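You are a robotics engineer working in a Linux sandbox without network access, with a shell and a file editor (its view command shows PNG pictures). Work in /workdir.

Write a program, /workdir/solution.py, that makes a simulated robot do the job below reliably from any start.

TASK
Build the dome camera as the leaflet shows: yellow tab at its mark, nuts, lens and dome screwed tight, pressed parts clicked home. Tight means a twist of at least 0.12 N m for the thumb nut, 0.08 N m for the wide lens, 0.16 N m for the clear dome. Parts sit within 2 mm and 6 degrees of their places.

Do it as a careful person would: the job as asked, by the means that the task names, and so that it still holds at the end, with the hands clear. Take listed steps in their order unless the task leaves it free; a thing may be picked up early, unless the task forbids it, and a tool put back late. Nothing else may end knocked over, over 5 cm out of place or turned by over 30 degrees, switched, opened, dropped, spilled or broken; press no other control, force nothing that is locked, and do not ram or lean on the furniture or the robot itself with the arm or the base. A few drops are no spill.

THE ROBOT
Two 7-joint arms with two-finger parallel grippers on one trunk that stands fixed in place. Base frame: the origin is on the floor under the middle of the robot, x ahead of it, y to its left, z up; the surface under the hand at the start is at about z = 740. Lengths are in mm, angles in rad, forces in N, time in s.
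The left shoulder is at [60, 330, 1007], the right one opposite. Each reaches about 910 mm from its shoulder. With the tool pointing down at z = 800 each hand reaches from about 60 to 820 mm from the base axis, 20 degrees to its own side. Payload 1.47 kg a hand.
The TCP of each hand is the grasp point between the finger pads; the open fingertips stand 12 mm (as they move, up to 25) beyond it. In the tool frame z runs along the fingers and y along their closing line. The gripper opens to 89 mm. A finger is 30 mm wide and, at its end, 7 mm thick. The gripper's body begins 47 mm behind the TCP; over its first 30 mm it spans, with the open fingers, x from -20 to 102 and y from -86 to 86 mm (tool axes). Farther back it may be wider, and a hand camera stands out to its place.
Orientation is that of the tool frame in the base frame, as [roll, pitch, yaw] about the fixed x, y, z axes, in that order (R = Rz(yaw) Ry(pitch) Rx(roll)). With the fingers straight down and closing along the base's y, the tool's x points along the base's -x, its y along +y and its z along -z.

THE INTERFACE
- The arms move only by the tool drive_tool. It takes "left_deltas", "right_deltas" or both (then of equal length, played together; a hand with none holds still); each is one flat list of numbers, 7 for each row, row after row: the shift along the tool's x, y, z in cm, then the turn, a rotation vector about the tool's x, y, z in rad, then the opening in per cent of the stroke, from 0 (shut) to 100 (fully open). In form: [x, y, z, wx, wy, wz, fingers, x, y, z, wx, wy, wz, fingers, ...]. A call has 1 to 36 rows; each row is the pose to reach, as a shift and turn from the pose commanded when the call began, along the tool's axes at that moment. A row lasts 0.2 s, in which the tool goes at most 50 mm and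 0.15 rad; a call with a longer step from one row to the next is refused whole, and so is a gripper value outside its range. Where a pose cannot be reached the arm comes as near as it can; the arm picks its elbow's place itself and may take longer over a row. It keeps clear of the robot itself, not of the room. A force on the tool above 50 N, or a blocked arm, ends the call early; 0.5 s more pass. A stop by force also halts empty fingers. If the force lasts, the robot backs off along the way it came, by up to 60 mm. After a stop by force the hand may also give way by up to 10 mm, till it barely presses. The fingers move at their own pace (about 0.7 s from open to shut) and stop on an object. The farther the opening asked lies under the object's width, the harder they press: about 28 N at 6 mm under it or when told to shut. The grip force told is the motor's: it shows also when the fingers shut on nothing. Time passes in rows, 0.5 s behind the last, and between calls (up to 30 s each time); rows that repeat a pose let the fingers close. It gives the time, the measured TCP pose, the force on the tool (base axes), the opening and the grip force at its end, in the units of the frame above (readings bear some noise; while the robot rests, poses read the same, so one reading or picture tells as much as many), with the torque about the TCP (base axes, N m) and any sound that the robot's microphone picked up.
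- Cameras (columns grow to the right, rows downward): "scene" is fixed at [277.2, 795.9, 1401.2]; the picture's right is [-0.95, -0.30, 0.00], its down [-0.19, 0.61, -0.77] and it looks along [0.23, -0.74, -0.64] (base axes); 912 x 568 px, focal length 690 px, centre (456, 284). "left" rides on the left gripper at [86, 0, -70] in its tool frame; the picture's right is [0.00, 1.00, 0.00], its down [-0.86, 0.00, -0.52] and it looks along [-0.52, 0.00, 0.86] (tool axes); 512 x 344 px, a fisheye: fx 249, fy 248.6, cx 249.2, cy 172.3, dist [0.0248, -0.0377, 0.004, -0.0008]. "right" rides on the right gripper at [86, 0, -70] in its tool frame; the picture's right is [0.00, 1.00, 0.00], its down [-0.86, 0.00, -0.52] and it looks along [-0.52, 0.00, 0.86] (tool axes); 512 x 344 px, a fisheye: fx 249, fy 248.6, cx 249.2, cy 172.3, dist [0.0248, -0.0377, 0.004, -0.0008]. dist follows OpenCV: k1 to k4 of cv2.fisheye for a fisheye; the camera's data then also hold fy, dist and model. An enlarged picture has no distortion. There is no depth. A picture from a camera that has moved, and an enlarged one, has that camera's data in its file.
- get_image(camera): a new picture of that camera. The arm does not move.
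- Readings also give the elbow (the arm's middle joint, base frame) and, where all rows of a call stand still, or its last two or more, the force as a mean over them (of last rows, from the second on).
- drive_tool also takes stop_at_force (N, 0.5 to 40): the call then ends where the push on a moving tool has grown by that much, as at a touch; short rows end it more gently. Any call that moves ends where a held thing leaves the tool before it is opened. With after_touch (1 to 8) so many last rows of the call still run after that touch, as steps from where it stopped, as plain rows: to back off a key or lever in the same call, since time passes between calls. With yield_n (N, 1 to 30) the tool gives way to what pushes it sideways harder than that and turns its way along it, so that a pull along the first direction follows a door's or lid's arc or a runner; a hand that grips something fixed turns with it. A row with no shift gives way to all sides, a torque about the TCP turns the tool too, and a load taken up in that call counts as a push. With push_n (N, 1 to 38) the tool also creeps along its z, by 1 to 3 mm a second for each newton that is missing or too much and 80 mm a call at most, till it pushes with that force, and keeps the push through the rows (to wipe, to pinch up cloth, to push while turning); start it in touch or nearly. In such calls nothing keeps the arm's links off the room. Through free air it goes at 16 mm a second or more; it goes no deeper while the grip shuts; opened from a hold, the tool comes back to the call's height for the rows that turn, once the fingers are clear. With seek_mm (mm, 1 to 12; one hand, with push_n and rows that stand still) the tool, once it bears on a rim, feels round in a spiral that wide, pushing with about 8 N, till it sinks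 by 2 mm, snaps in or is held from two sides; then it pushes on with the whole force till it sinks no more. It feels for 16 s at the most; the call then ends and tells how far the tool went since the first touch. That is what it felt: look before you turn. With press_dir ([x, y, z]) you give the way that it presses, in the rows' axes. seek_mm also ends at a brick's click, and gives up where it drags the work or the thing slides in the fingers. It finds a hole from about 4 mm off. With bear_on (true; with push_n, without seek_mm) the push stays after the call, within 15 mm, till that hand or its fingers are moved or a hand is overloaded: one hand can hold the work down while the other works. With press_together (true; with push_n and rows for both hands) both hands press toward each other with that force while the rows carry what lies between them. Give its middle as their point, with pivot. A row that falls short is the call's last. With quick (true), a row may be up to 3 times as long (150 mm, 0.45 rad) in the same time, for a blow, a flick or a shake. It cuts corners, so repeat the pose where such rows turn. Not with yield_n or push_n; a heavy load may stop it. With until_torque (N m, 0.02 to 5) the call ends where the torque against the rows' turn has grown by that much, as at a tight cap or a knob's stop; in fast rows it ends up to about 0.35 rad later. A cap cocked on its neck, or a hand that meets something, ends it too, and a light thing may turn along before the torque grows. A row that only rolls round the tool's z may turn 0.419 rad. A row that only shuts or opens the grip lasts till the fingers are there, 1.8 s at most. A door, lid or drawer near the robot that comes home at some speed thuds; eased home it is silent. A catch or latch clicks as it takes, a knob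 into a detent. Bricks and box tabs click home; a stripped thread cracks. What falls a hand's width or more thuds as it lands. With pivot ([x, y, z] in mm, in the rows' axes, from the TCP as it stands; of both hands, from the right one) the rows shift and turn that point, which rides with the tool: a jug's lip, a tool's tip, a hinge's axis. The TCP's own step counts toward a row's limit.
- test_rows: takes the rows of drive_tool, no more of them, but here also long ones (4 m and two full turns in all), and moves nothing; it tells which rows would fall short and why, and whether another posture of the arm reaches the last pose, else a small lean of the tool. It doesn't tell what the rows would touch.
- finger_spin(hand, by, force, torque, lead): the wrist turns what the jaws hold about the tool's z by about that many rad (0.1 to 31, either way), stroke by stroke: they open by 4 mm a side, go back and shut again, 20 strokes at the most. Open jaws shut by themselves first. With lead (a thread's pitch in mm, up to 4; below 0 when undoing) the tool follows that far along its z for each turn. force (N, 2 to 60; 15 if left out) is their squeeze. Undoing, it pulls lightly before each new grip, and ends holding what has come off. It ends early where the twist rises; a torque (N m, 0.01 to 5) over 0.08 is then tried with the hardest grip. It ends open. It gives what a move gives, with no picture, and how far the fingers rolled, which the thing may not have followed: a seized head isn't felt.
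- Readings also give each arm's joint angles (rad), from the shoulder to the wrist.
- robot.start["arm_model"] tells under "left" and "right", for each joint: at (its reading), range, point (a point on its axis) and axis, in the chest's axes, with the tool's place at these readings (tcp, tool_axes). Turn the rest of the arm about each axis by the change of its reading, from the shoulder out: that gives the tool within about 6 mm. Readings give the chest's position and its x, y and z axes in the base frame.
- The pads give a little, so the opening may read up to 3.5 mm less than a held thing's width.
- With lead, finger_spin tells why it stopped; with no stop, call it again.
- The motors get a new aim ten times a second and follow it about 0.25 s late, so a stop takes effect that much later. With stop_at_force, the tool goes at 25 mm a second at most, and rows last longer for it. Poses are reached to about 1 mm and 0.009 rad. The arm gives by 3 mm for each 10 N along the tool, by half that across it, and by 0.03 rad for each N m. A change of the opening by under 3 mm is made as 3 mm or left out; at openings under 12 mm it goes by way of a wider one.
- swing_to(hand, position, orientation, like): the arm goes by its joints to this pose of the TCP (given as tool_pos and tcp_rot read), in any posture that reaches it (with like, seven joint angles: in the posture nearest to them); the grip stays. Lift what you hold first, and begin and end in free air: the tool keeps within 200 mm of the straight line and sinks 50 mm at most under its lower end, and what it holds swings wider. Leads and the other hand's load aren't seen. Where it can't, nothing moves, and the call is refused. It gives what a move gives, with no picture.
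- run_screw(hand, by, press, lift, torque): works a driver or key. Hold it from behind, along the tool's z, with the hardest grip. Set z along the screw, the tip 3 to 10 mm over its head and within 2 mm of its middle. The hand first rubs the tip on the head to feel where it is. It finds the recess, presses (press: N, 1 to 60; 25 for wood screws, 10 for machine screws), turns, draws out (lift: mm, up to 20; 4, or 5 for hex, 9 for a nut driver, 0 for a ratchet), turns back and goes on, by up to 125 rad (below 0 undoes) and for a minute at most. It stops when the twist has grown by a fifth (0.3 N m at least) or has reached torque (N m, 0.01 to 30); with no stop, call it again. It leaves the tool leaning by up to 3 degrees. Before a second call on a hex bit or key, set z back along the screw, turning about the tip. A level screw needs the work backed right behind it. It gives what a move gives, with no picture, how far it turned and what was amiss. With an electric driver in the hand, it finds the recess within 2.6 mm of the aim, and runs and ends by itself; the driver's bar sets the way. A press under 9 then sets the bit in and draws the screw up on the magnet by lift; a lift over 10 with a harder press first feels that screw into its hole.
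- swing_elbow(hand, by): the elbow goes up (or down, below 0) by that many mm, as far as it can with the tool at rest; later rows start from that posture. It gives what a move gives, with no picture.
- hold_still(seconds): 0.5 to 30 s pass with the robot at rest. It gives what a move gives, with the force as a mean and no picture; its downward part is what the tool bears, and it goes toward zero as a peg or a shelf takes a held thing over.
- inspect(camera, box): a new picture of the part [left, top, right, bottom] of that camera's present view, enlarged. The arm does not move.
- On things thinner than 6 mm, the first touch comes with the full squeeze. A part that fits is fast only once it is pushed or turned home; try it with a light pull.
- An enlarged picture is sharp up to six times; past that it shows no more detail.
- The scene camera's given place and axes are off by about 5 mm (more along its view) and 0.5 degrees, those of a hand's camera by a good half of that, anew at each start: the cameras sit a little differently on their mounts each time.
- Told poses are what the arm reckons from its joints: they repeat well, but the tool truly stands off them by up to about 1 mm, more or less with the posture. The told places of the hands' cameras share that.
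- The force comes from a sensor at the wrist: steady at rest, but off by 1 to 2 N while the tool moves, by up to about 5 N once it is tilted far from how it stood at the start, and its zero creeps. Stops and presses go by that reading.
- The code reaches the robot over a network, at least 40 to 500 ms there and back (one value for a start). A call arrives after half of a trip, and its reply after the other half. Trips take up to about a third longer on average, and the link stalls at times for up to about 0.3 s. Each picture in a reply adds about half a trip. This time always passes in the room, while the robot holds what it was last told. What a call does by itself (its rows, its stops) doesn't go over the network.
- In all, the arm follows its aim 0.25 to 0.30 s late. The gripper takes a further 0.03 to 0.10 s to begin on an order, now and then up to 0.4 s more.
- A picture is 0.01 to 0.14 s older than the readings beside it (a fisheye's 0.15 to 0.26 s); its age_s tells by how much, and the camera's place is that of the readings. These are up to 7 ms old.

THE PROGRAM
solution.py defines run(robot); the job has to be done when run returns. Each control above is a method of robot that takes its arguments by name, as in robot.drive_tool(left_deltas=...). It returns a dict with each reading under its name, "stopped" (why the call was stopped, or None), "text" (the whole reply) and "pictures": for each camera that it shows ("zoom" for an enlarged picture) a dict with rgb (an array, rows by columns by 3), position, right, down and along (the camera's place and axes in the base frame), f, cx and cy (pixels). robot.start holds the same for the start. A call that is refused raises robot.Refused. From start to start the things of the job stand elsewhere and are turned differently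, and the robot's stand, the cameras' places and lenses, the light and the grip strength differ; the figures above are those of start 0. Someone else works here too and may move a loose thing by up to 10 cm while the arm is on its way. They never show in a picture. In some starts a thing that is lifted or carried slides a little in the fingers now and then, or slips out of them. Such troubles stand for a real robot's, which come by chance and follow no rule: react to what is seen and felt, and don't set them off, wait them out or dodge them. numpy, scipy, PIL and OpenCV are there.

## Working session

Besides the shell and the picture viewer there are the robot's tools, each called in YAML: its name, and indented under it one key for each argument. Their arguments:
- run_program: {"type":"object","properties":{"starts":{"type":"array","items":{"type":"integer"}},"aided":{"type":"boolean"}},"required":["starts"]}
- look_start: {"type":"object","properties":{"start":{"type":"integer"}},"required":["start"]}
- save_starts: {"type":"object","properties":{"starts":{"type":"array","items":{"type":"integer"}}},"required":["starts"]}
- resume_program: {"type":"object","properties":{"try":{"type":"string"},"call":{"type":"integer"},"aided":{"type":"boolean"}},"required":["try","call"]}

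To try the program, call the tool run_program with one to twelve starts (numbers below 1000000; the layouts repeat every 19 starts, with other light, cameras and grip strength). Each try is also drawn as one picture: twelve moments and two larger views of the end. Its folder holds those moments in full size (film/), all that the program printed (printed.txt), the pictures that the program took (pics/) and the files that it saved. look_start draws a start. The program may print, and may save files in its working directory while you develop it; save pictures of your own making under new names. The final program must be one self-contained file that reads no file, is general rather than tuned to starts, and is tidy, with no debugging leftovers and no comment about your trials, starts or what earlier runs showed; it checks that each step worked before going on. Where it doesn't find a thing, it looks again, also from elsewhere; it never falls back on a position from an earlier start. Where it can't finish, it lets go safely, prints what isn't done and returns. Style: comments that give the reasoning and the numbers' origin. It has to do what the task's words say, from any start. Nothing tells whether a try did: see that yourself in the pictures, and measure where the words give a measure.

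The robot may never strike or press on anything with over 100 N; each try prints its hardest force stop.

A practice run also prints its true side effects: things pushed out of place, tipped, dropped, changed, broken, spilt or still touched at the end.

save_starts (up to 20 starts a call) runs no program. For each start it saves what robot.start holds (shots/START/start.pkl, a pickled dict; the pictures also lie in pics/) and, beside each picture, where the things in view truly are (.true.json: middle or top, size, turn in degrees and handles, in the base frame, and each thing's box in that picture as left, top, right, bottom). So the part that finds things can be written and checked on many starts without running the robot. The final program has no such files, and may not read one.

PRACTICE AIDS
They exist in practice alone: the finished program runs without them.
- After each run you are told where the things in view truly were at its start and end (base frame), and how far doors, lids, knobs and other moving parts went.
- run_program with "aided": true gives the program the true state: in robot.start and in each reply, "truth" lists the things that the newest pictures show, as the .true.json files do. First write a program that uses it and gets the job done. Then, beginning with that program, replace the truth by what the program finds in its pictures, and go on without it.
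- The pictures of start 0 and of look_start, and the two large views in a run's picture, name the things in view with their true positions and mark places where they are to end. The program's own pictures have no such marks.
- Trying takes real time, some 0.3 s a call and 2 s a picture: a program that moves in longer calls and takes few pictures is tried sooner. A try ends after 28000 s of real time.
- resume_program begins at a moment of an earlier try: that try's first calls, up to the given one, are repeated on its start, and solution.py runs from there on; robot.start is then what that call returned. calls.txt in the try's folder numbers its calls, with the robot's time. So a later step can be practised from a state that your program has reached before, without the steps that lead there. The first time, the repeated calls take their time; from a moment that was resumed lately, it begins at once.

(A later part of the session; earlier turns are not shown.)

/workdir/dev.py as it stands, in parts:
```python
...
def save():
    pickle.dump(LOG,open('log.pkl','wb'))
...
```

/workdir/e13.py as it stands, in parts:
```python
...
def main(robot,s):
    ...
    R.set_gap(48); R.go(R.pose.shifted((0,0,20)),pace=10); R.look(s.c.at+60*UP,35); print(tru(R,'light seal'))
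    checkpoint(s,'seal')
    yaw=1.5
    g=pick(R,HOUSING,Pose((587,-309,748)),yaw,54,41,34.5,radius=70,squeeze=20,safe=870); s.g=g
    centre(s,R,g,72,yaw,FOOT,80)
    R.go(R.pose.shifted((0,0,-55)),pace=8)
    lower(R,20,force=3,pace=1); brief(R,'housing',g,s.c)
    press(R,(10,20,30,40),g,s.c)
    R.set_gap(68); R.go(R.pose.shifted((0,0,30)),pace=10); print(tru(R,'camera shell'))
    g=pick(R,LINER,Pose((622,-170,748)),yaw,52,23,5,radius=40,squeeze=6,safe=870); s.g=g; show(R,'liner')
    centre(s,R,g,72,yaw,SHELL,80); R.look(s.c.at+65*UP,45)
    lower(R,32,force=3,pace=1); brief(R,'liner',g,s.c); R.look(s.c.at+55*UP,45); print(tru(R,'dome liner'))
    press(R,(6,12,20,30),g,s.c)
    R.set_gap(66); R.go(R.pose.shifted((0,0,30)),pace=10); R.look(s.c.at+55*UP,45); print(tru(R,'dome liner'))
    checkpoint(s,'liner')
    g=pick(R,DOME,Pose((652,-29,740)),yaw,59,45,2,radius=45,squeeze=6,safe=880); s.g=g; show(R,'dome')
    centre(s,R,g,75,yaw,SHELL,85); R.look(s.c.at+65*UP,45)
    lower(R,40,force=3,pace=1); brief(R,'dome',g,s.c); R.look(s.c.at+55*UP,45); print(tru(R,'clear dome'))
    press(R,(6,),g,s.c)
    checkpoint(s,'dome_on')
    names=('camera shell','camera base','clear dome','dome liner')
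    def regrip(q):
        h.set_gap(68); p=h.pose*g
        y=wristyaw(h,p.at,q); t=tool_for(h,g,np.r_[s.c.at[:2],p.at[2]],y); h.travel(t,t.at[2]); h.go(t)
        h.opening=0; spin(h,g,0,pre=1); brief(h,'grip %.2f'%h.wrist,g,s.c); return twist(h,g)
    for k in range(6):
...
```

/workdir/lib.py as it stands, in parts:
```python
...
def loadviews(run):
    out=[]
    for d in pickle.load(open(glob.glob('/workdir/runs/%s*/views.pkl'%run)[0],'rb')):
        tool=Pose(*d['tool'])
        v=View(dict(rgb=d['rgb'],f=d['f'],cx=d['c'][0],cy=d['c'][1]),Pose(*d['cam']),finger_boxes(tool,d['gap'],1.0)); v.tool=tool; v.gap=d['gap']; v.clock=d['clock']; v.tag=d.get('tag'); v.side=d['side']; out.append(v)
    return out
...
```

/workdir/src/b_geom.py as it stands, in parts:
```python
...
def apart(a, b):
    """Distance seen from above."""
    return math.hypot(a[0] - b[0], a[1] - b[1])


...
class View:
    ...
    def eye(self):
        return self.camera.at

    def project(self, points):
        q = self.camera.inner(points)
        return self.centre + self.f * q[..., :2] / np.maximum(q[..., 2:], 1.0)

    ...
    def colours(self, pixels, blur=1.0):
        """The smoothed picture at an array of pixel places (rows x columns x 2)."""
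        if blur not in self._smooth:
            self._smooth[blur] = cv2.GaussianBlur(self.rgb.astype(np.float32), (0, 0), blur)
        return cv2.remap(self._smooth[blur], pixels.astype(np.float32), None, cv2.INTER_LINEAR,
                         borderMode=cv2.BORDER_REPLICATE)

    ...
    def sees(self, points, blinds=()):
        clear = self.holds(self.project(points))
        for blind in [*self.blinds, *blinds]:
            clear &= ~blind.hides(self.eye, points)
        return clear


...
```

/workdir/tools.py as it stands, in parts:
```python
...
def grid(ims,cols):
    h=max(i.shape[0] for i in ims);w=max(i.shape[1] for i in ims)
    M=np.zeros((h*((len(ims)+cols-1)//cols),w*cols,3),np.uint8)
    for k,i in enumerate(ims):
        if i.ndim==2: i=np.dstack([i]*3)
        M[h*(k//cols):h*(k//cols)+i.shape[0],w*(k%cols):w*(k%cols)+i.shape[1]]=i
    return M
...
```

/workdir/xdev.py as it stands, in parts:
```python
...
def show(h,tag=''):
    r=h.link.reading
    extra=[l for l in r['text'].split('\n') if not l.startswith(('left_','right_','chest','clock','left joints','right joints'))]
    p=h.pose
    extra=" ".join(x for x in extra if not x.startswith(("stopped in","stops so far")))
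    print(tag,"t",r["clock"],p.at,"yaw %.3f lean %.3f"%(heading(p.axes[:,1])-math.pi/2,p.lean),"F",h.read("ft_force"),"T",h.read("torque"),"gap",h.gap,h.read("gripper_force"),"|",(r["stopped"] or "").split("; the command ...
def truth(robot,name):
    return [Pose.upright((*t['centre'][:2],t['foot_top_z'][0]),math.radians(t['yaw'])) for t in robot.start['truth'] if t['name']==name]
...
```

run_program:
  starts: [29,30,31,32,33,34,35,36,37,20,21,22]
  aided: true

```text
start 29: the program ran to its end; ended at 85 s after 55 calls; force stops 0; side effects: none; picture: runs/033_start29/film.png
truly, at the start (base frame, mm): camera base middle [551.0, 22.0, 752.0], turned -74.0 degrees; spacer sleeve middle [630.0, 123.0, 745.0], turned -90.0 degrees; spacer sleeve middle [421.0, 126.0, 745.0], turned 109.0 degrees; spacer sleeve middle [420.0, 61.0, 745.0], turned -102.0 degrees; round board middle [539.0, 406.0, 763.0], turned -43.0 degrees; drying capsule middle [397.0, 236.0, 755.0], turned 21.0 degrees; light seal middle [305.0, -174.0, 745.0], turned -150.0 degrees; dome liner middle [492.0, -163.0, 760.0], turned -112.0 degrees; thumb nut middle [492.0, 235.0, 754.0], turned 116.0 degrees; thumb nut middle [496.0, 297.0, 754.0], turned 120.0 degrees; thumb nut middle [430.0, 345.0, 754.0], turned -160.0 degrees; microphone middle [375.0, 454.0, 755.0], turned -79.0 degrees; radio card middle [357.0, 90.0, 743.0], turned 121.0 degrees; night module middle [531.0, 214.0, 758.0], turned -77.0 degrees; infrared ring middle [433.0, 6.0, 747.0], turned 82.0 degrees; wide lens middle [378.0, -210.0, 754.0], turned -178.0 degrees
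truly, at the end (base frame, mm): camera base middle [551.0, 22.0, 752.0], turned -74.0 degrees; spacer sleeve middle [630.0, 123.0, 745.0], turned -90.0 degrees; spacer sleeve middle [421.0, 126.0, 745.0], turned 109.0 degrees; spacer sleeve middle [420.0, 61.0, 745.0], turned -102.0 degrees; round board middle [539.0, 406.0, 763.0], turned -43.0 degrees; drying capsule middle [397.0, 236.0, 755.0], turned 21.0 degrees; light seal middle [305.0, -174.0, 745.0], turned -150.0 degrees; dome liner middle [492.0, -163.0, 760.0], turned -112.0 degrees; thumb nut middle [492.0, 235.0, 754.0], turned 116.0 degrees; thumb nut middle [496.0, 297.0, 754.0], turned 120.0 degrees; thumb nut middle [430.0, 345.0, 754.0], turned -160.0 degrees; microphone middle [375.0, 454.0, 755.0], turned -79.0 degrees; radio card middle [357.0, 90.0, 743.0], turned 121.0 degrees; night module middle [531.0, 214.0, 758.0], turned -77.0 degrees; infrared ring middle [433.0, 6.0, 747.0], turned 82.0 degrees; wide lens middle [378.0, -210.0, 754.0], turned -178.0 degrees
0.9657894736842105
0.9410187667560321
real 149

start 30: the program ran to its end; ended at 103 s after 53 calls; force stops 0; side effects: none; picture: runs/033_start30/film.png
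truly, at the start (base frame, mm): camera base middle [511.0, 86.0, 752.0], turned 7.0 degrees; spacer sleeve middle [305.0, 269.0, 745.0], turned 15.0 degrees; spacer sleeve middle [423.0, 130.0, 745.0], turned -21.0 degrees; spacer sleeve middle [433.0, 551.0, 745.0], turned 158.0 degrees; round board middle [549.0, 360.0, 763.0], turned -156.0 degrees; drying capsule middle [441.0, 304.0, 755.0], turned 149.0 degrees; light seal middle [325.0, -202.0, 745.0], turned -136.0 degrees; dome liner middle [522.0, -84.0, 760.0], turned -25.0 degrees; thumb nut middle [519.0, 175.0, 746.0], turned -151.0 degrees; thumb nut middle [415.0, 267.0, 754.0], turned 75.0 degrees; thumb nut middle [428.0, 372.0, 754.0], turned -161.0 degrees; microphone middle [312.0, 435.0, 747.0], turned 42.0 degrees; radio card middle [490.0, 446.0, 751.0], turned -166.0 degrees; night module middle [488.0, 232.0, 758.0], turned -70.0 degrees; infrared ring middle [345.0, 89.0, 747.0], turned -43.0 degrees; wide lens middle [387.0, -139.0, 754.0], turned -6.0 degrees
truly, at the end (base frame, mm): camera base middle [511.0, 86.0, 752.0], turned 7.0 degrees; spacer sleeve middle [305.0, 269.0, 745.0], turned 15.0 degrees; spacer sleeve middle [423.0, 130.0, 745.0], turned -21.0 degrees; spacer sleeve middle [433.0, 551.0, 745.0], turned 158.0 degrees; round board middle [549.0, 360.0, 763.0], turned -156.0 degrees; drying capsule middle [441.0, 304.0, 755.0], turned 149.0 degrees; light seal middle [325.0, -202.0, 745.0], turned -136.0 degrees; dome liner middle [522.0, -84.0, 760.0], turned -25.0 degrees; thumb nut middle [519.0, 175.0, 746.0], turned -151.0 degrees; thumb nut middle [415.0, 267.0, 754.0], turned 75.0 degrees; thumb nut middle [428.0, 372.0, 754.0], turned -161.0 degrees;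 microphone middle [312.0, 435.0, 747.0], turned 42.0 degrees; radio card middle [490.0, 446.0, 751.0], turned -166.0 degrees; night module middle [488.0, 232.0, 758.0], turned -70.0 degrees; infrared ring middle [345.0, 89.0, 747.0], turned -43.0 degrees; wide lens middle [387.0, -139.0, 754.0], turned -6.0 degrees
0.9623655913978495
0.9702702702702702
real 176

start 31: the program ran to its end; ended at 82 s after 50 calls; force stops 0; side effects: none; picture: runs/033_start31/film.png
truly, at the start (base frame, mm): camera base middle [603.0, 25.0, 752.0], turned -179.0 degrees; spacer sleeve middle [469.0, -1.0, 745.0], turned -84.0 degrees; spacer sleeve middle [467.0, 267.0, 745.0], turned -120.0 degrees; spacer sleeve middle [598.0, 312.0, 753.0], turned 168.0 degrees; round board middle [767.0, 242.0, 763.0], turned -157.0 degrees; drying capsule middle [579.0, 247.0, 755.0], turned 101.0 degrees; light seal middle [544.0, -425.0, 753.0], turned -39.0 degrees; dome liner middle [535.0, -90.0, 752.0], turned -2.0 degrees; thumb nut middle [674.0, 169.0, 754.0], turned -163.0 degrees; thumb nut middle [657.0, 200.0, 754.0], turned -91.0 degrees; thumb nut middle [634.0, 303.0, 754.0], turned -144.0 degrees; microphone middle [576.0, 203.0, 755.0], turned 86.0 degrees; radio card middle [542.0, 366.0, 751.0], turned -80.0 degrees; night module middle [472.0, 223.0, 750.0], turned 170.0 degrees; infrared ring middle [465.0, -153.0, 747.0], turned -86.0 degrees; wide lens middle [566.0, -317.0, 754.0], turned -88.0 degrees
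truly, at the end (base frame, mm): camera base middle [603.0, 25.0, 752.0], turned -179.0 degrees; spacer sleeve middle [469.0, -1.0, 745.0], turned -84.0 degrees; spacer sleeve middle [467.0, 267.0, 745.0], turned -120.0 degrees; spacer sleeve middle [598.0, 312.0, 753.0], turned 168.0 degrees; round board middle [767.0, 242.0, 763.0], turned -157.0 degrees; drying capsule middle [579.0, 247.0, 755.0], turned 101.0 degrees; light seal middle [544.0, -425.0, 753.0], turned -39.0 degrees; dome liner middle [535.0, -90.0, 752.0], turned -2.0 degrees; thumb nut middle [674.0, 169.0, 754.0], turned -163.0 degrees; thumb nut middle [657.0, 200.0, 754.0], turned -91.0 degrees; thumb nut middle [634.0, 303.0, 754.0], turned -144.0 degrees; microphone middle [576.0, 203.0, 755.0], turned 86.0 degrees; radio card middle [542.0, 366.0, 751.0], turned -80.0 degrees; night module middle [472.0, 223.0, 750.0], turned 170.0 degrees; infrared ring middle [465.0, -153.0, 747.0], turned -86.0 degrees; wide lens middle [566.0, -317.0, 754.0], turned -88.0 degrees
0.9592391304347826
0.9813333333333333
real 136

start 32: the program ran to its end; ended at 82 s after 50 calls; force stops 0; side effects: none; picture: runs/033_start32/film.png
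truly, at the start (base frame, mm): camera base middle [553.0, -65.0, 752.0], turned 101.0 degrees; spacer sleeve middle [585.0, 297.0, 753.0], turned -9.0 degrees; spacer sleeve middle [368.0, 407.0, 745.0], turned 21.0 degrees; spacer sleeve middle [355.0, -87.0, 745.0], turned -57.0 degrees; round board middle [506.0, 283.0, 763.0], turned -103.0 degrees; drying capsule middle [422.0, 284.0, 755.0], turned 164.0 degrees; light seal middle [304.0, -345.0, 745.0], turned -22.0 degrees; dome liner middle [395.0, -364.0, 760.0], turned 98.0 degrees; thumb nut middle [470.0, 48.0, 746.0], turned -146.0 degrees; thumb nut middle [409.0, 218.0, 754.0], turned 113.0 degrees; thumb nut middle [425.0, 255.0, 754.0], turned -92.0 degrees; microphone middle [414.0, 58.0, 747.0], turned -70.0 degrees; radio card middle [357.0, 49.0, 743.0], turned -41.0 degrees; night module middle [444.0, 175.0, 758.0], turned 154.0 degrees; infrared ring middle [316.0, -196.0, 747.0], turned 83.0 degrees; wide lens middle [403.0, -295.0, 754.0], turned -89.0 degrees
truly, at the end (base frame, mm): camera base middle [553.0, -65.0, 752.0], turned 101.0 degrees; spacer sleeve middle [585.0, 297.0, 753.0], turned -9.0 degrees; spacer sleeve middle [368.0, 407.0, 745.0], turned 21.0 degrees; spacer sleeve middle [355.0, -87.0, 745.0], turned -57.0 degrees; round board middle [506.0, 283.0, 763.0], turned -103.0 degrees; drying capsule middle [422.0, 284.0, 755.0], turned 164.0 degrees; light seal middle [304.0, -345.0, 745.0], turned -22.0 degrees; dome liner middle [395.0, -364.0, 760.0], turned 98.0 degrees; thumb nut middle [470.0, 48.0, 746.0], turned -146.0 degrees; thumb nut middle [409.0, 218.0, 754.0], turned 113.0 degrees; thumb nut middle [425.0, 255.0, 754.0], turned -92.0 degrees;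 microphone middle [414.0, 58.0, 747.0], turned -70.0 degrees; radio card middle [357.0, 49.0, 743.0], turned -41.0 degrees; night module middle [444.0, 175.0, 758.0], turned 154.0 degrees; infrared ring middle [316.0, -196.0, 747.0], turned 83.0 degrees; wide lens middle [403.0, -295.0, 754.0], turned -89.0 degrees
0.9630606860158312
0.9868073878627969
real 136

start 33: the program ran to its end; ended at 96 s after 50 calls; force stops 0; side effects: none; picture: runs/033_start33/film.png
truly, at the start (base frame, mm): camera base middle [661.0, -18.0, 752.0], turned -95.0 degrees; spacer sleeve middle [371.0, 351.0, 745.0], turned 87.0 degrees; spacer sleeve middle [449.0, 321.0, 753.0], turned -27.0 degrees; spacer sleeve middle [468.0, -9.0, 745.0], turned -54.0 degrees; round board middle [618.0, 309.0, 763.0], turned -73.0 degrees; drying capsule middle [503.0, 246.0, 755.0], turned -79.0 degrees; light seal middle [481.0, -391.0, 753.0], turned 4.0 degrees; dome liner middle [491.0, -175.0, 760.0], turned 149.0 degrees; thumb nut middle [439.0, 66.0, 746.0], turned -104.0 degrees; thumb nut middle [527.0, 173.0, 754.0], turned 89.0 degrees; thumb nut middle [512.0, 289.0, 754.0], turned 18.0 degrees; microphone middle [518.0, 131.0, 755.0], turned -153.0 degrees; radio card middle [511.0, -19.0, 743.0], turned 83.0 degrees; night module middle [677.0, 184.0, 758.0], turned 11.0 degrees; infrared ring middle [398.0, -415.0, 747.0], turned -37.0 degrees; wide lens middle [492.0, -316.0, 754.0], turned -26.0 degrees
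truly, at the end (base frame, mm): camera base middle [661.0, -18.0, 752.0], turned -95.0 degrees; spacer sleeve middle [371.0, 351.0, 745.0], turned 87.0 degrees; spacer sleeve middle [449.0, 321.0, 753.0], turned -27.0 degrees; spacer sleeve middle [468.0, -9.0, 745.0], turned -54.0 degrees; round board middle [618.0, 309.0, 763.0], turned -73.0 degrees; drying capsule middle [503.0, 246.0, 755.0], turned -79.0 degrees; light seal middle [481.0, -391.0, 753.0], turned 4.0 degrees; dome liner middle [491.0, -175.0, 760.0], turned 149.0 degrees; thumb nut middle [439.0, 66.0, 746.0], turned -104.0 degrees; thumb nut middle [527.0, 173.0, 754.0], turned 89.0 degrees; thumb nut middle [512.0, 289.0, 754.0], turned 18.0 degrees; microphone middle [518.0, 131.0, 755.0], turned -153.0 degrees; radio card middle [511.0, -19.0, 743.0], turned 83.0 degrees; night module middle [677.0, 184.0, 758.0], turned 11.0 degrees; infrared ring middle [398.0, -415.0, 747.0], turned -37.0 degrees; wide lens middle [492.0, -316.0, 754.0], turned -26.0 degrees
0.9813333333333333
0.915068493150685
real 159

start 34: the program ran to its end; ended at 88 s after 51 calls; force stops 0; side effects: none; picture: runs/033_start34/film.png
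truly, at the start (base frame, mm): camera base middle [593.0, -78.0, 752.0], turned 0.0 degrees; spacer sleeve middle [660.0, 76.0, 745.0], turned 130.0 degrees; spacer sleeve middle [463.0, -60.0, 745.0], turned 30.0 degrees; spacer sleeve middle [324.0, -41.0, 745.0], turned 8.0 degrees; round board middle [553.0, 235.0, 763.0], turned -70.0 degrees; drying capsule middle [474.0, 104.0, 755.0], turned -148.0 degrees; light seal middle [379.0, -171.0, 745.0], turned 0.0 degrees; dome liner middle [402.0, -29.0, 752.0], turned -140.0 degrees; thumb nut middle [454.0, -102.0, 746.0], turned -146.0 degrees; thumb nut middle [524.0, 146.0, 754.0], turned 149.0 degrees; thumb nut middle [449.0, 212.0, 754.0], turned -52.0 degrees; microphone middle [307.0, 229.0, 747.0], turned -94.0 degrees; radio card middle [425.0, 298.0, 751.0], turned -36.0 degrees; night module middle [600.0, 131.0, 758.0], turned -17.0 degrees; infrared ring middle [409.0, -321.0, 755.0], turned 173.0 degrees; wide lens middle [330.0, -291.0, 746.0], turned 37.0 degrees
truly, at the end (base frame, mm): camera base middle [593.0, -78.0, 752.0], turned 0.0 degrees; spacer sleeve middle [660.0, 76.0, 745.0], turned 130.0 degrees; spacer sleeve middle [463.0, -60.0, 745.0], turned 30.0 degrees; spacer sleeve middle [324.0, -41.0, 745.0], turned 8.0 degrees; round board middle [553.0, 235.0, 763.0], turned -70.0 degrees; drying capsule middle [474.0, 104.0, 755.0], turned -148.0 degrees; light seal middle [379.0, -171.0, 745.0], turned 0.0 degrees; dome liner middle [402.0, -29.0, 752.0], turned -140.0 degrees; thumb nut middle [454.0, -102.0, 746.0], turned -146.0 degrees; thumb nut middle [524.0, 146.0, 754.0], turned 149.0 degrees; thumb nut middle [449.0, 212.0, 754.0], turned -52.0 degrees; microphone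 middle [307.0, 229.0, 747.0], turned -94.0 degrees; radio card middle [425.0, 298.0, 751.0], turned -36.0 degrees; night module middle [600.0, 131.0, 758.0], turned -17.0 degrees; infrared ring middle [409.0, -321.0, 755.0], turned 173.0 degrees; wide lens middle [330.0, -291.0, 746.0], turned 37.0 degrees
0.9609375
0.9838274932614556
real 141

start 35: the program ran to its end; ended at 110 s after 55 calls; force stops 0; side effects: none; picture: runs/033_start35/film.png
truly, at the start (base frame, mm): camera base middle [590.0, -86.0, 752.0], turned -178.0 degrees; spacer sleeve middle [609.0, 137.0, 753.0], turned -10.0 degrees; spacer sleeve middle [454.0, 22.0, 745.0], turned -110.0 degrees; spacer sleeve middle [704.0, 214.0, 753.0], turned -27.0 degrees; round board middle [508.0, 146.0, 763.0], turned -102.0 degrees; drying capsule middle [550.0, 403.0, 747.0], turned -104.0 degrees; light seal middle [429.0, -128.0, 745.0], turned 141.0 degrees; dome liner middle [602.0, -255.0, 760.0], turned -166.0 degrees; thumb nut middle [661.0, -2.0, 746.0], turned -74.0 degrees; thumb nut middle [654.0, 195.0, 754.0], turned 138.0 degrees; thumb nut middle [566.0, 224.0, 754.0], turned 101.0 degrees; microphone middle [713.0, 26.0, 747.0], turned -159.0 degrees; radio card middle [455.0, -23.0, 743.0], turned -28.0 degrees; night module middle [715.0, 112.0, 758.0], turned -16.0 degrees; infrared ring middle [704.0, -113.0, 747.0], turned 158.0 degrees; wide lens middle [448.0, -349.0, 746.0], turned -1.0 degrees
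truly, at the end (base frame, mm): camera base middle [590.0, -86.0, 752.0], turned -178.0 degrees; spacer sleeve middle [609.0, 137.0, 753.0], turned -10.0 degrees; spacer sleeve middle [454.0, 22.0, 745.0], turned -110.0 degrees; spacer sleeve middle [704.0, 214.0, 753.0], turned -27.0 degrees; round board middle [508.0, 146.0, 763.0], turned -102.0 degrees; drying capsule middle [550.0, 403.0, 747.0], turned -104.0 degrees; light seal middle [429.0, -128.0, 745.0], turned 141.0 degrees; dome liner middle [602.0, -255.0, 760.0], turned -166.0 degrees; thumb nut middle [661.0, -2.0, 746.0], turned -74.0 degrees; thumb nut middle [654.0, 195.0, 754.0], turned 138.0 degrees; thumb nut middle [566.0, 224.0, 754.0], turned 101.0 degrees; microphone middle [713.0, 26.0, 747.0], turned -159.0 degrees; radio card middle [455.0, -23.0, 743.0], turned -28.0 degrees; night module middle [715.0, 112.0, 758.0], turned -16.0 degrees; infrared ring middle [704.0, -113.0, 747.0], turned 158.0 degrees; wide lens middle [448.0, -349.0, 746.0], turned -1.0 degrees
0.984
0.9699453551912568
real 166

start 36: the program ran to its end; ended at 80 s after 49 calls; force stops 0; side effects: none; picture: runs/033_start36/film.png
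truly, at the start (base frame, mm): camera base middle [520.0, -7.0, 752.0], turned 82.0 degrees; spacer sleeve middle [420.0, 322.0, 753.0], turned -118.0 degrees; spacer sleeve middle [665.0, 157.0, 745.0], turned -122.0 degrees; spacer sleeve middle [496.0, 179.0, 753.0], turned -153.0 degrees; round board middle [540.0, 334.0, 763.0], turned -69.0 degrees; drying capsule middle [667.0, 219.0, 747.0], turned -175.0 degrees; light seal middle [484.0, -341.0, 753.0], turned -114.0 degrees; dome liner middle [515.0, -188.0, 760.0], turned -90.0 degrees; thumb nut middle [485.0, 85.0, 746.0], turned -38.0 degrees; thumb nut middle [535.0, 167.0, 754.0], turned -61.0 degrees; thumb nut middle [436.0, 281.0, 754.0], turned -89.0 degrees; microphone middle [286.0, 300.0, 747.0], turned -7.0 degrees; radio card middle [400.0, 214.0, 751.0], turned 146.0 degrees; night module middle [622.0, -91.0, 750.0], turned 3.0 degrees; infrared ring middle [351.0, -65.0, 747.0], turned -35.0 degrees; wide lens middle [332.0, -186.0, 746.0], turned -61.0 degrees
truly, at the end (base frame, mm): camera base middle [520.0, -7.0, 752.0], turned 82.0 degrees; spacer sleeve middle [420.0, 322.0, 753.0], turned -118.0 degrees; spacer sleeve middle [665.0, 157.0, 745.0], turned -122.0 degrees; spacer sleeve middle [496.0, 179.0, 753.0], turned -153.0 degrees; round board middle [540.0, 334.0, 763.0], turned -69.0 degrees; drying capsule middle [667.0, 219.0, 747.0], turned -175.0 degrees; light seal middle [484.0, -341.0, 753.0], turned -114.0 degrees; dome liner middle [515.0, -188.0, 760.0], turned -90.0 degrees; thumb nut middle [485.0, 85.0, 746.0], turned -38.0 degrees; thumb nut middle [535.0, 167.0, 754.0], turned -61.0 degrees; thumb nut middle [436.0, 281.0, 754.0], turned -89.0 degrees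; microphone middle [286.0, 300.0, 747.0], turned -7.0 degrees; radio card middle [400.0, 214.0, 751.0], turned 146.0 degrees; night module middle [622.0, -91.0, 750.0], turned 3.0 degrees; infrared ring middle [351.0, -65.0, 747.0], turned -35.0 degrees; wide lens middle [332.0, -186.0, 746.0], turned -61.0 degrees
0.9486486486486486
0.9497354497354498
real 147

start 37: the program ran to its end; ended at 91 s after 50 calls; force stops 0; side effects: none; picture: runs/033_start37/film.png
truly, at the start (base frame, mm): camera base middle [573.0, -20.0, 752.0], turned -85.0 degrees; spacer sleeve middle [476.0, 245.0, 753.0], turned 157.0 degrees; spacer sleeve middle [454.0, 307.0, 753.0], turned 34.0 degrees; spacer sleeve middle [378.0, 109.0, 745.0], turned -47.0 degrees; round board middle [593.0, 349.0, 763.0], turned 103.0 degrees; drying capsule middle [502.0, 144.0, 755.0], turned -89.0 degrees; light seal middle [374.0, -131.0, 745.0], turned 99.0 degrees; dome liner middle [503.0, -181.0, 760.0], turned 86.0 degrees; thumb nut middle [478.0, 10.0, 746.0], turned 108.0 degrees; thumb nut middle [578.0, 176.0, 754.0], turned -75.0 degrees; thumb nut middle [614.0, 242.0, 754.0], turned 14.0 degrees; microphone middle [412.0, 47.0, 747.0], turned -172.0 degrees; radio card middle [477.0, -39.0, 743.0], turned -43.0 degrees; night module middle [674.0, 43.0, 750.0], turned 38.0 degrees; infrared ring middle [376.0, -58.0, 747.0], turned -130.0 degrees; wide lens middle [365.0, -272.0, 746.0], turned 124.0 degrees
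truly, at the end (base frame, mm): camera base middle [573.0, -20.0, 752.0], turned -85.0 degrees; spacer sleeve middle [476.0, 245.0, 753.0], turned 157.0 degrees; spacer sleeve middle [454.0, 307.0, 753.0], turned 34.0 degrees; spacer sleeve middle [378.0, 109.0, 745.0], turned -47.0 degrees; round board middle [593.0, 349.0, 763.0], turned 103.0 degrees; drying capsule middle [502.0, 144.0, 755.0], turned -89.0 degrees; light seal middle [374.0, -131.0, 745.0], turned 99.0 degrees; dome liner middle [503.0, -181.0, 760.0], turned 86.0 degrees; thumb nut middle [478.0, 10.0, 746.0], turned 108.0 degrees; thumb nut middle [578.0, 176.0, 754.0], turned -75.0 degrees; thumb nut middle [614.0, 242.0, 754.0], turned 14.0 degrees; microphone middle [412.0, 47.0, 747.0], turned -172.0 degrees; radio card middle [477.0, -39.0, 743.0], turned -43.0 degrees; night module middle [674.0, 43.0, 750.0], turned 38.0 degrees; infrared ring middle [376.0, -58.0, 747.0], turned -130.0 degrees; wide lens middle [365.0, -272.0, 746.0], turned 124.0 degrees
0.9869791666666666
0.9683377308707124
real 158

start 20: the program ran to its end; ended at 77 s after 49 calls; force stops 0; side effects: none; picture: runs/033_start20/film.png
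truly, at the start (base frame, mm): camera base middle [586.0, -43.0, 752.0], turned -1.0 degrees; spacer sleeve middle [709.0, 426.0, 745.0], turned 154.0 degrees; spacer sleeve middle [670.0, -84.0, 745.0], turned -105.0 degrees; spacer sleeve middle [580.0, 199.0, 753.0], turned 70.0 degrees; round board middle [667.0, 303.0, 763.0], turned 63.0 degrees; drying capsule middle [715.0, -36.0, 747.0], turned -45.0 degrees; light seal middle [411.0, -247.0, 745.0], turned -98.0 degrees; dome liner middle [449.0, -50.0, 752.0], turned 105.0 degrees; thumb nut middle [623.0, 153.0, 754.0], turned -1.0 degrees; thumb nut middle [548.0, 185.0, 754.0], turned -90.0 degrees; thumb nut middle [651.0, 202.0, 754.0], turned -73.0 degrees; microphone middle [488.0, 428.0, 747.0], turned 12.0 degrees; radio card middle [462.0, 33.0, 743.0], turned 54.0 degrees; night module middle [718.0, 152.0, 758.0], turned 25.0 degrees; infrared ring middle [597.0, -200.0, 755.0], turned -120.0 degrees; wide lens middle [492.0, -225.0, 754.0], turned 106.0 degrees
truly, at the end (base frame, mm): camera base middle [586.0, -43.0, 752.0], turned -1.0 degrees; spacer sleeve middle [709.0, 426.0, 745.0], turned 154.0 degrees; spacer sleeve middle [670.0, -84.0, 745.0], turned -105.0 degrees; spacer sleeve middle [580.0, 199.0, 753.0], turned 70.0 degrees; round board middle [667.0, 303.0, 763.0], turned 63.0 degrees; drying capsule middle [715.0, -36.0, 747.0], turned -45.0 degrees; light seal middle [411.0, -247.0, 745.0], turned -98.0 degrees; dome liner middle [449.0, -50.0, 752.0], turned 105.0 degrees; thumb nut middle [623.0, 153.0, 754.0], turned -1.0 degrees; thumb nut middle [548.0, 185.0, 754.0], turned -90.0 degrees; thumb nut middle [651.0, 202.0, 754.0], turned -73.0 degrees; microphone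 middle [488.0, 428.0, 747.0], turned 12.0 degrees; radio card middle [462.0, 33.0, 743.0], turned 54.0 degrees; night module middle [718.0, 152.0, 758.0], turned 25.0 degrees; infrared ring middle [597.0, -200.0, 755.0], turned -120.0 degrees; wide lens middle [492.0, -225.0, 754.0], turned 106.0 degrees
0.986737400530504
0.9540540540540541
real 143

start 21: the program ran to its end; ended at 104 s after 53 calls; force stops 0; side effects: none; picture: runs/033_start21/film.png
truly, at the start (base frame, mm): camera base middle [517.0, 21.0, 752.0], turned -90.0 degrees; spacer sleeve middle [598.0, 31.0, 745.0], turned 163.0 degrees; spacer sleeve middle [480.0, 163.0, 753.0], turned 140.0 degrees; spacer sleeve middle [530.0, 402.0, 753.0], turned -23.0 degrees; round board middle [503.0, 309.0, 763.0], turned -103.0 degrees; drying capsule middle [384.0, 261.0, 755.0], turned -103.0 degrees; light seal middle [247.0, -44.0, 745.0], turned 104.0 degrees; dome liner middle [359.0, -284.0, 760.0], turned -72.0 degrees; thumb nut middle [418.0, 38.0, 746.0], turned 147.0 degrees; thumb nut middle [507.0, 215.0, 754.0], turned -176.0 degrees; thumb nut middle [417.0, 294.0, 754.0], turned -90.0 degrees; microphone middle [282.0, 406.0, 747.0], turned 66.0 degrees; radio card middle [371.0, 14.0, 743.0], turned -148.0 degrees; night module middle [396.0, 86.0, 750.0], turned -44.0 degrees; infrared ring middle [299.0, 42.0, 747.0], turned 23.0 degrees; wide lens middle [256.0, -210.0, 746.0], turned -28.0 degrees
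truly, at the end (base frame, mm): camera base middle [517.0, 21.0, 752.0], turned -90.0 degrees; spacer sleeve middle [598.0, 31.0, 745.0], turned 163.0 degrees; spacer sleeve middle [480.0, 163.0, 753.0], turned 140.0 degrees; spacer sleeve middle [530.0, 402.0, 753.0], turned -23.0 degrees; round board middle [503.0, 309.0, 763.0], turned -103.0 degrees; drying capsule middle [384.0, 261.0, 755.0], turned -103.0 degrees; light seal middle [247.0, -44.0, 745.0], turned 104.0 degrees; dome liner middle [359.0, -284.0, 760.0], turned -72.0 degrees; thumb nut middle [418.0, 38.0, 746.0], turned 147.0 degrees; thumb nut middle [507.0, 215.0, 754.0], turned -176.0 degrees; thumb nut middle [417.0, 294.0, 754.0], turned -90.0 degrees; microphone middle [282.0, 406.0, 747.0], turned 66.0 degrees; radio card middle [371.0, 14.0, 743.0], turned -148.0 degrees; night module middle [396.0, 86.0, 750.0], turned -44.0 degrees; infrared ring middle [299.0, 42.0, 747.0], turned 23.0 degrees; wide lens middle [256.0, -210.0, 746.0], turned -28.0 degrees
0.9712793733681462
0.978494623655914
real 182

start 22: the program ran to its end; ended at 76 s after 49 calls; force stops 0; side effects: none; picture: runs/033_start22/film.png
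truly, at the start (base frame, mm): camera base middle [577.0, -60.0, 752.0], turned 17.0 degrees; spacer sleeve middle [413.0, 79.0, 745.0], turned -15.0 degrees; spacer sleeve middle [461.0, 87.0, 753.0], turned 44.0 degrees; spacer sleeve middle [624.0, 291.0, 753.0], turned -169.0 degrees; round board middle [662.0, 199.0, 763.0], turned 34.0 degrees; drying capsule middle [525.0, 367.0, 747.0], turned -18.0 degrees; light seal middle [430.0, -76.0, 745.0], turned 42.0 degrees; dome liner middle [565.0, -399.0, 760.0], turned 57.0 degrees; thumb nut middle [668.0, 97.0, 754.0], turned 121.0 degrees; thumb nut middle [546.0, 149.0, 754.0], turned 171.0 degrees; thumb nut middle [561.0, 183.0, 754.0], turned 149.0 degrees; microphone middle [412.0, -19.0, 747.0], turned 100.0 degrees; radio card middle [413.0, 232.0, 743.0], turned -135.0 degrees; night module middle [563.0, 239.0, 758.0], turned -178.0 degrees; infrared ring middle [412.0, -242.0, 747.0], turned 108.0 degrees; wide lens middle [415.0, -349.0, 746.0], turned -121.0 degrees
truly, at the end (base frame, mm): camera base middle [577.0, -60.0, 752.0], turned 17.0 degrees; spacer sleeve middle [413.0, 79.0, 745.0], turned -15.0 degrees; spacer sleeve middle [461.0, 87.0, 753.0], turned 44.0 degrees; spacer sleeve middle [624.0, 291.0, 753.0], turned -169.0 degrees; round board middle [662.0, 199.0, 763.0], turned 34.0 degrees; drying capsule middle [525.0, 367.0, 747.0], turned -18.0 degrees; light seal middle [430.0, -76.0, 745.0], turned 42.0 degrees; dome liner middle [565.0, -399.0, 760.0], turned 57.0 degrees; thumb nut middle [668.0, 97.0, 754.0], turned 121.0 degrees; thumb nut middle [546.0, 149.0, 754.0], turned 171.0 degrees; thumb nut middle [561.0, 183.0, 754.0], turned 149.0 degrees; microphone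 middle [412.0, -19.0, 747.0], turned 100.0 degrees; radio card middle [413.0, 232.0, 743.0], turned -135.0 degrees; night module middle [563.0, 239.0, 758.0], turned -178.0 degrees; infrared ring middle [412.0, -242.0, 747.0], turned 108.0 degrees; wide lens middle [415.0, -349.0, 746.0], turned -121.0 degrees
0.9354838709677419
0.978494623655914
real 136
```

```bash
cd /workdir
cat >> lib.py <<'EOF'
def survey_data():
    out={}
    for d in sorted(glob.glob('/workdir/runs/033_*')):
        out[int(d.split('start')[1])]=(loadviews(d.split('/')[-1]),pickle.load(open(d+'/truth.pkl','rb')))
    return out
EOF
python3 - <<'EOF'
from lib import *
D=survey_data()
ims=[]
for s,(V,T) in D.items():
    print(s,[(t['name'],t['centre'],t['size'],t['yaw'],t.get('tilt')) for t in T if t['name'] in('leaflet',)],[(t['centre'][:2],t['size'][:2],t['yaw']) for t in T if t['name'] in('kit tray',)],set(t['name'] for t in T)-{'radio card', 'thumb nut', 'microphone', 'infrared ring', 'drying capsule', 'wide lens', 'camera base', 'spacer sleeve', 'round board', 'light seal', 'dome liner', 'night module','leaflet','kit tray','camera shell','clear dome'})
    xs,ys=np.meshgrid(np.arange(200,900,2.0),np.arange(-560,620,2.0),indexing='ij')
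    P=np.stack([xs,ys,0*xs+745],-1); best=np.full(xs.shape,1e9); im=np.zeros((*xs.shape,3))
    for v in V:
        c=v.colours(v.project(P)); d=np.hypot(xs-v.eye[0],ys-v.eye[1]); ok=v.sees(P)&(d<best); im[ok]=c[ok]; best[ok]=d[ok]
    im=im[::-1,::-1].astype(np.uint8).copy(); cv2.putText(im,str(s),(4,16),0,0.55,(255,255,0),2); ims.append(im)
print(V[0].rgb.shape,V[0].f)
show(grid(ims,3))
EOF
```

```text
20 [] [] set()
21 [] [] set()
22 [] [] set()
29 [] [] set()
30 [] [] set()
31 [] [] set()
32 [] [] set()
33 [] [] set()
34 [] [] set()
35 [] [] set()
36 [] [] set()
37 [] [] set()
(512, 512, 3) 367.1
```

View /workdir/tmp/m.png

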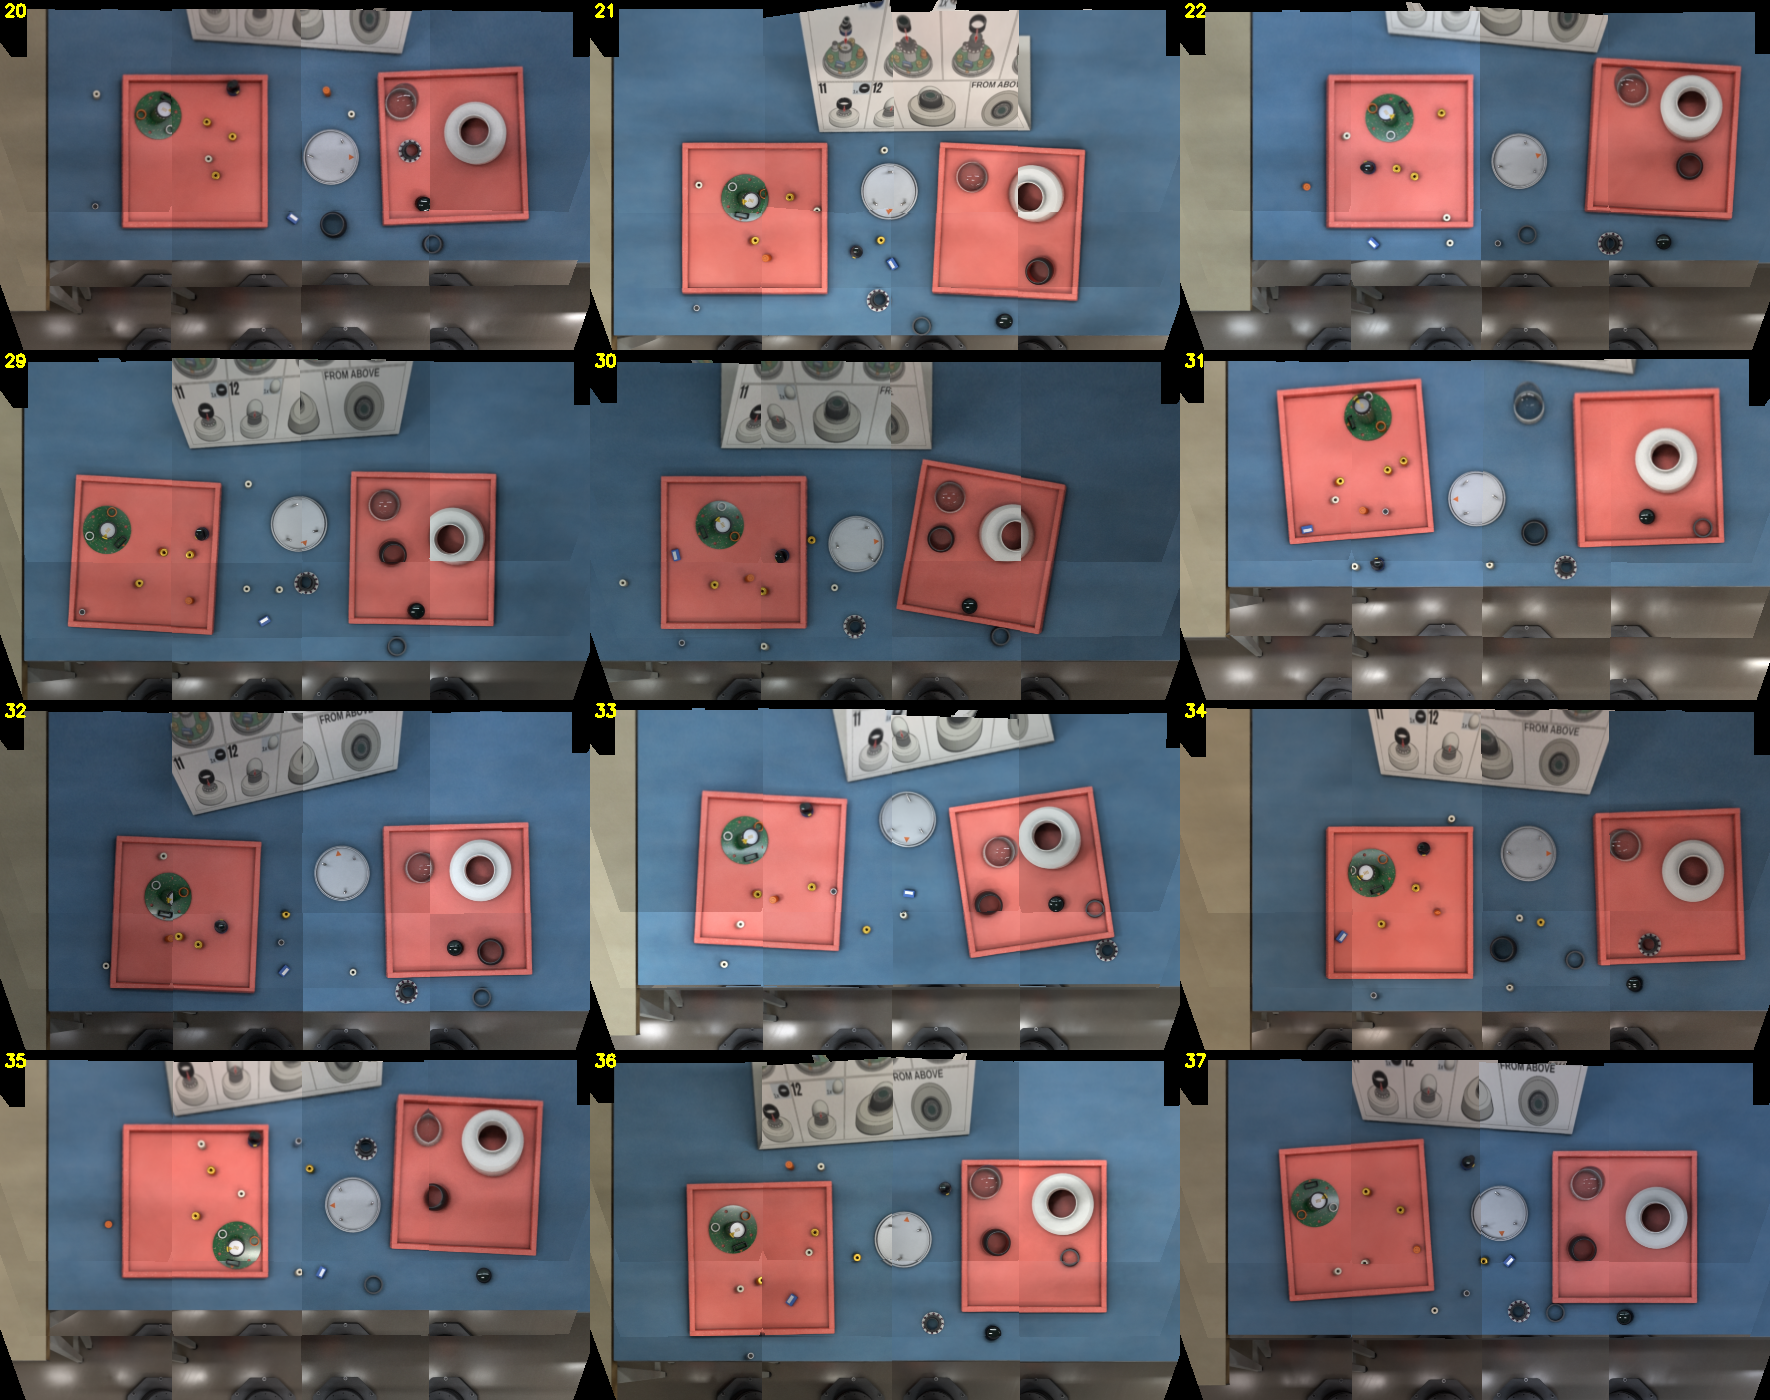

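```bash
cd /workdir; python3 - <<'EOF'
from lib import *
D=survey_data()
rows=[]
names=[('spacer sleeve',10.4),('thumb nut',11.5),('drying capsule',12.6),('microphone',13.4),('radio card',6.6),('night module',14),('infrared ring',6),('wide lens',12),('light seal',9.4),('dome liner',22.5)]
for name,h in names:
    row=[]
    for s,(V,T) in D.items():
        ts=[t for t in T if t['name']==name]
        t=ts[s%len(ts)]; c=np.r_[t['centre'][:2],t['foot_top_z'][0]+h]
        vs=sorted([v for v in V if v.sees(c[None])[0]],key=lambda v:apart(v.eye,c))
        v=vs[0]
        R=15 if name in('spacer sleeve','thumb nut','drying capsule','microphone') else 20 if name in('radio card','night module','wide lens') else 32
        g=np.linspace(-R,R,150); xs,ys=np.meshgrid(g,g,indexing='ij')
        P=c+np.stack([-xs,-ys,0*xs],-1)
        row.append(v.colours(v.project(P),0.3).astype(np.uint8))
    rows.append(np.hstack(row))
Image.fromarray(np.vstack(rows)).save('tmp/m.png')
EOF
```

```text
(no output)
```

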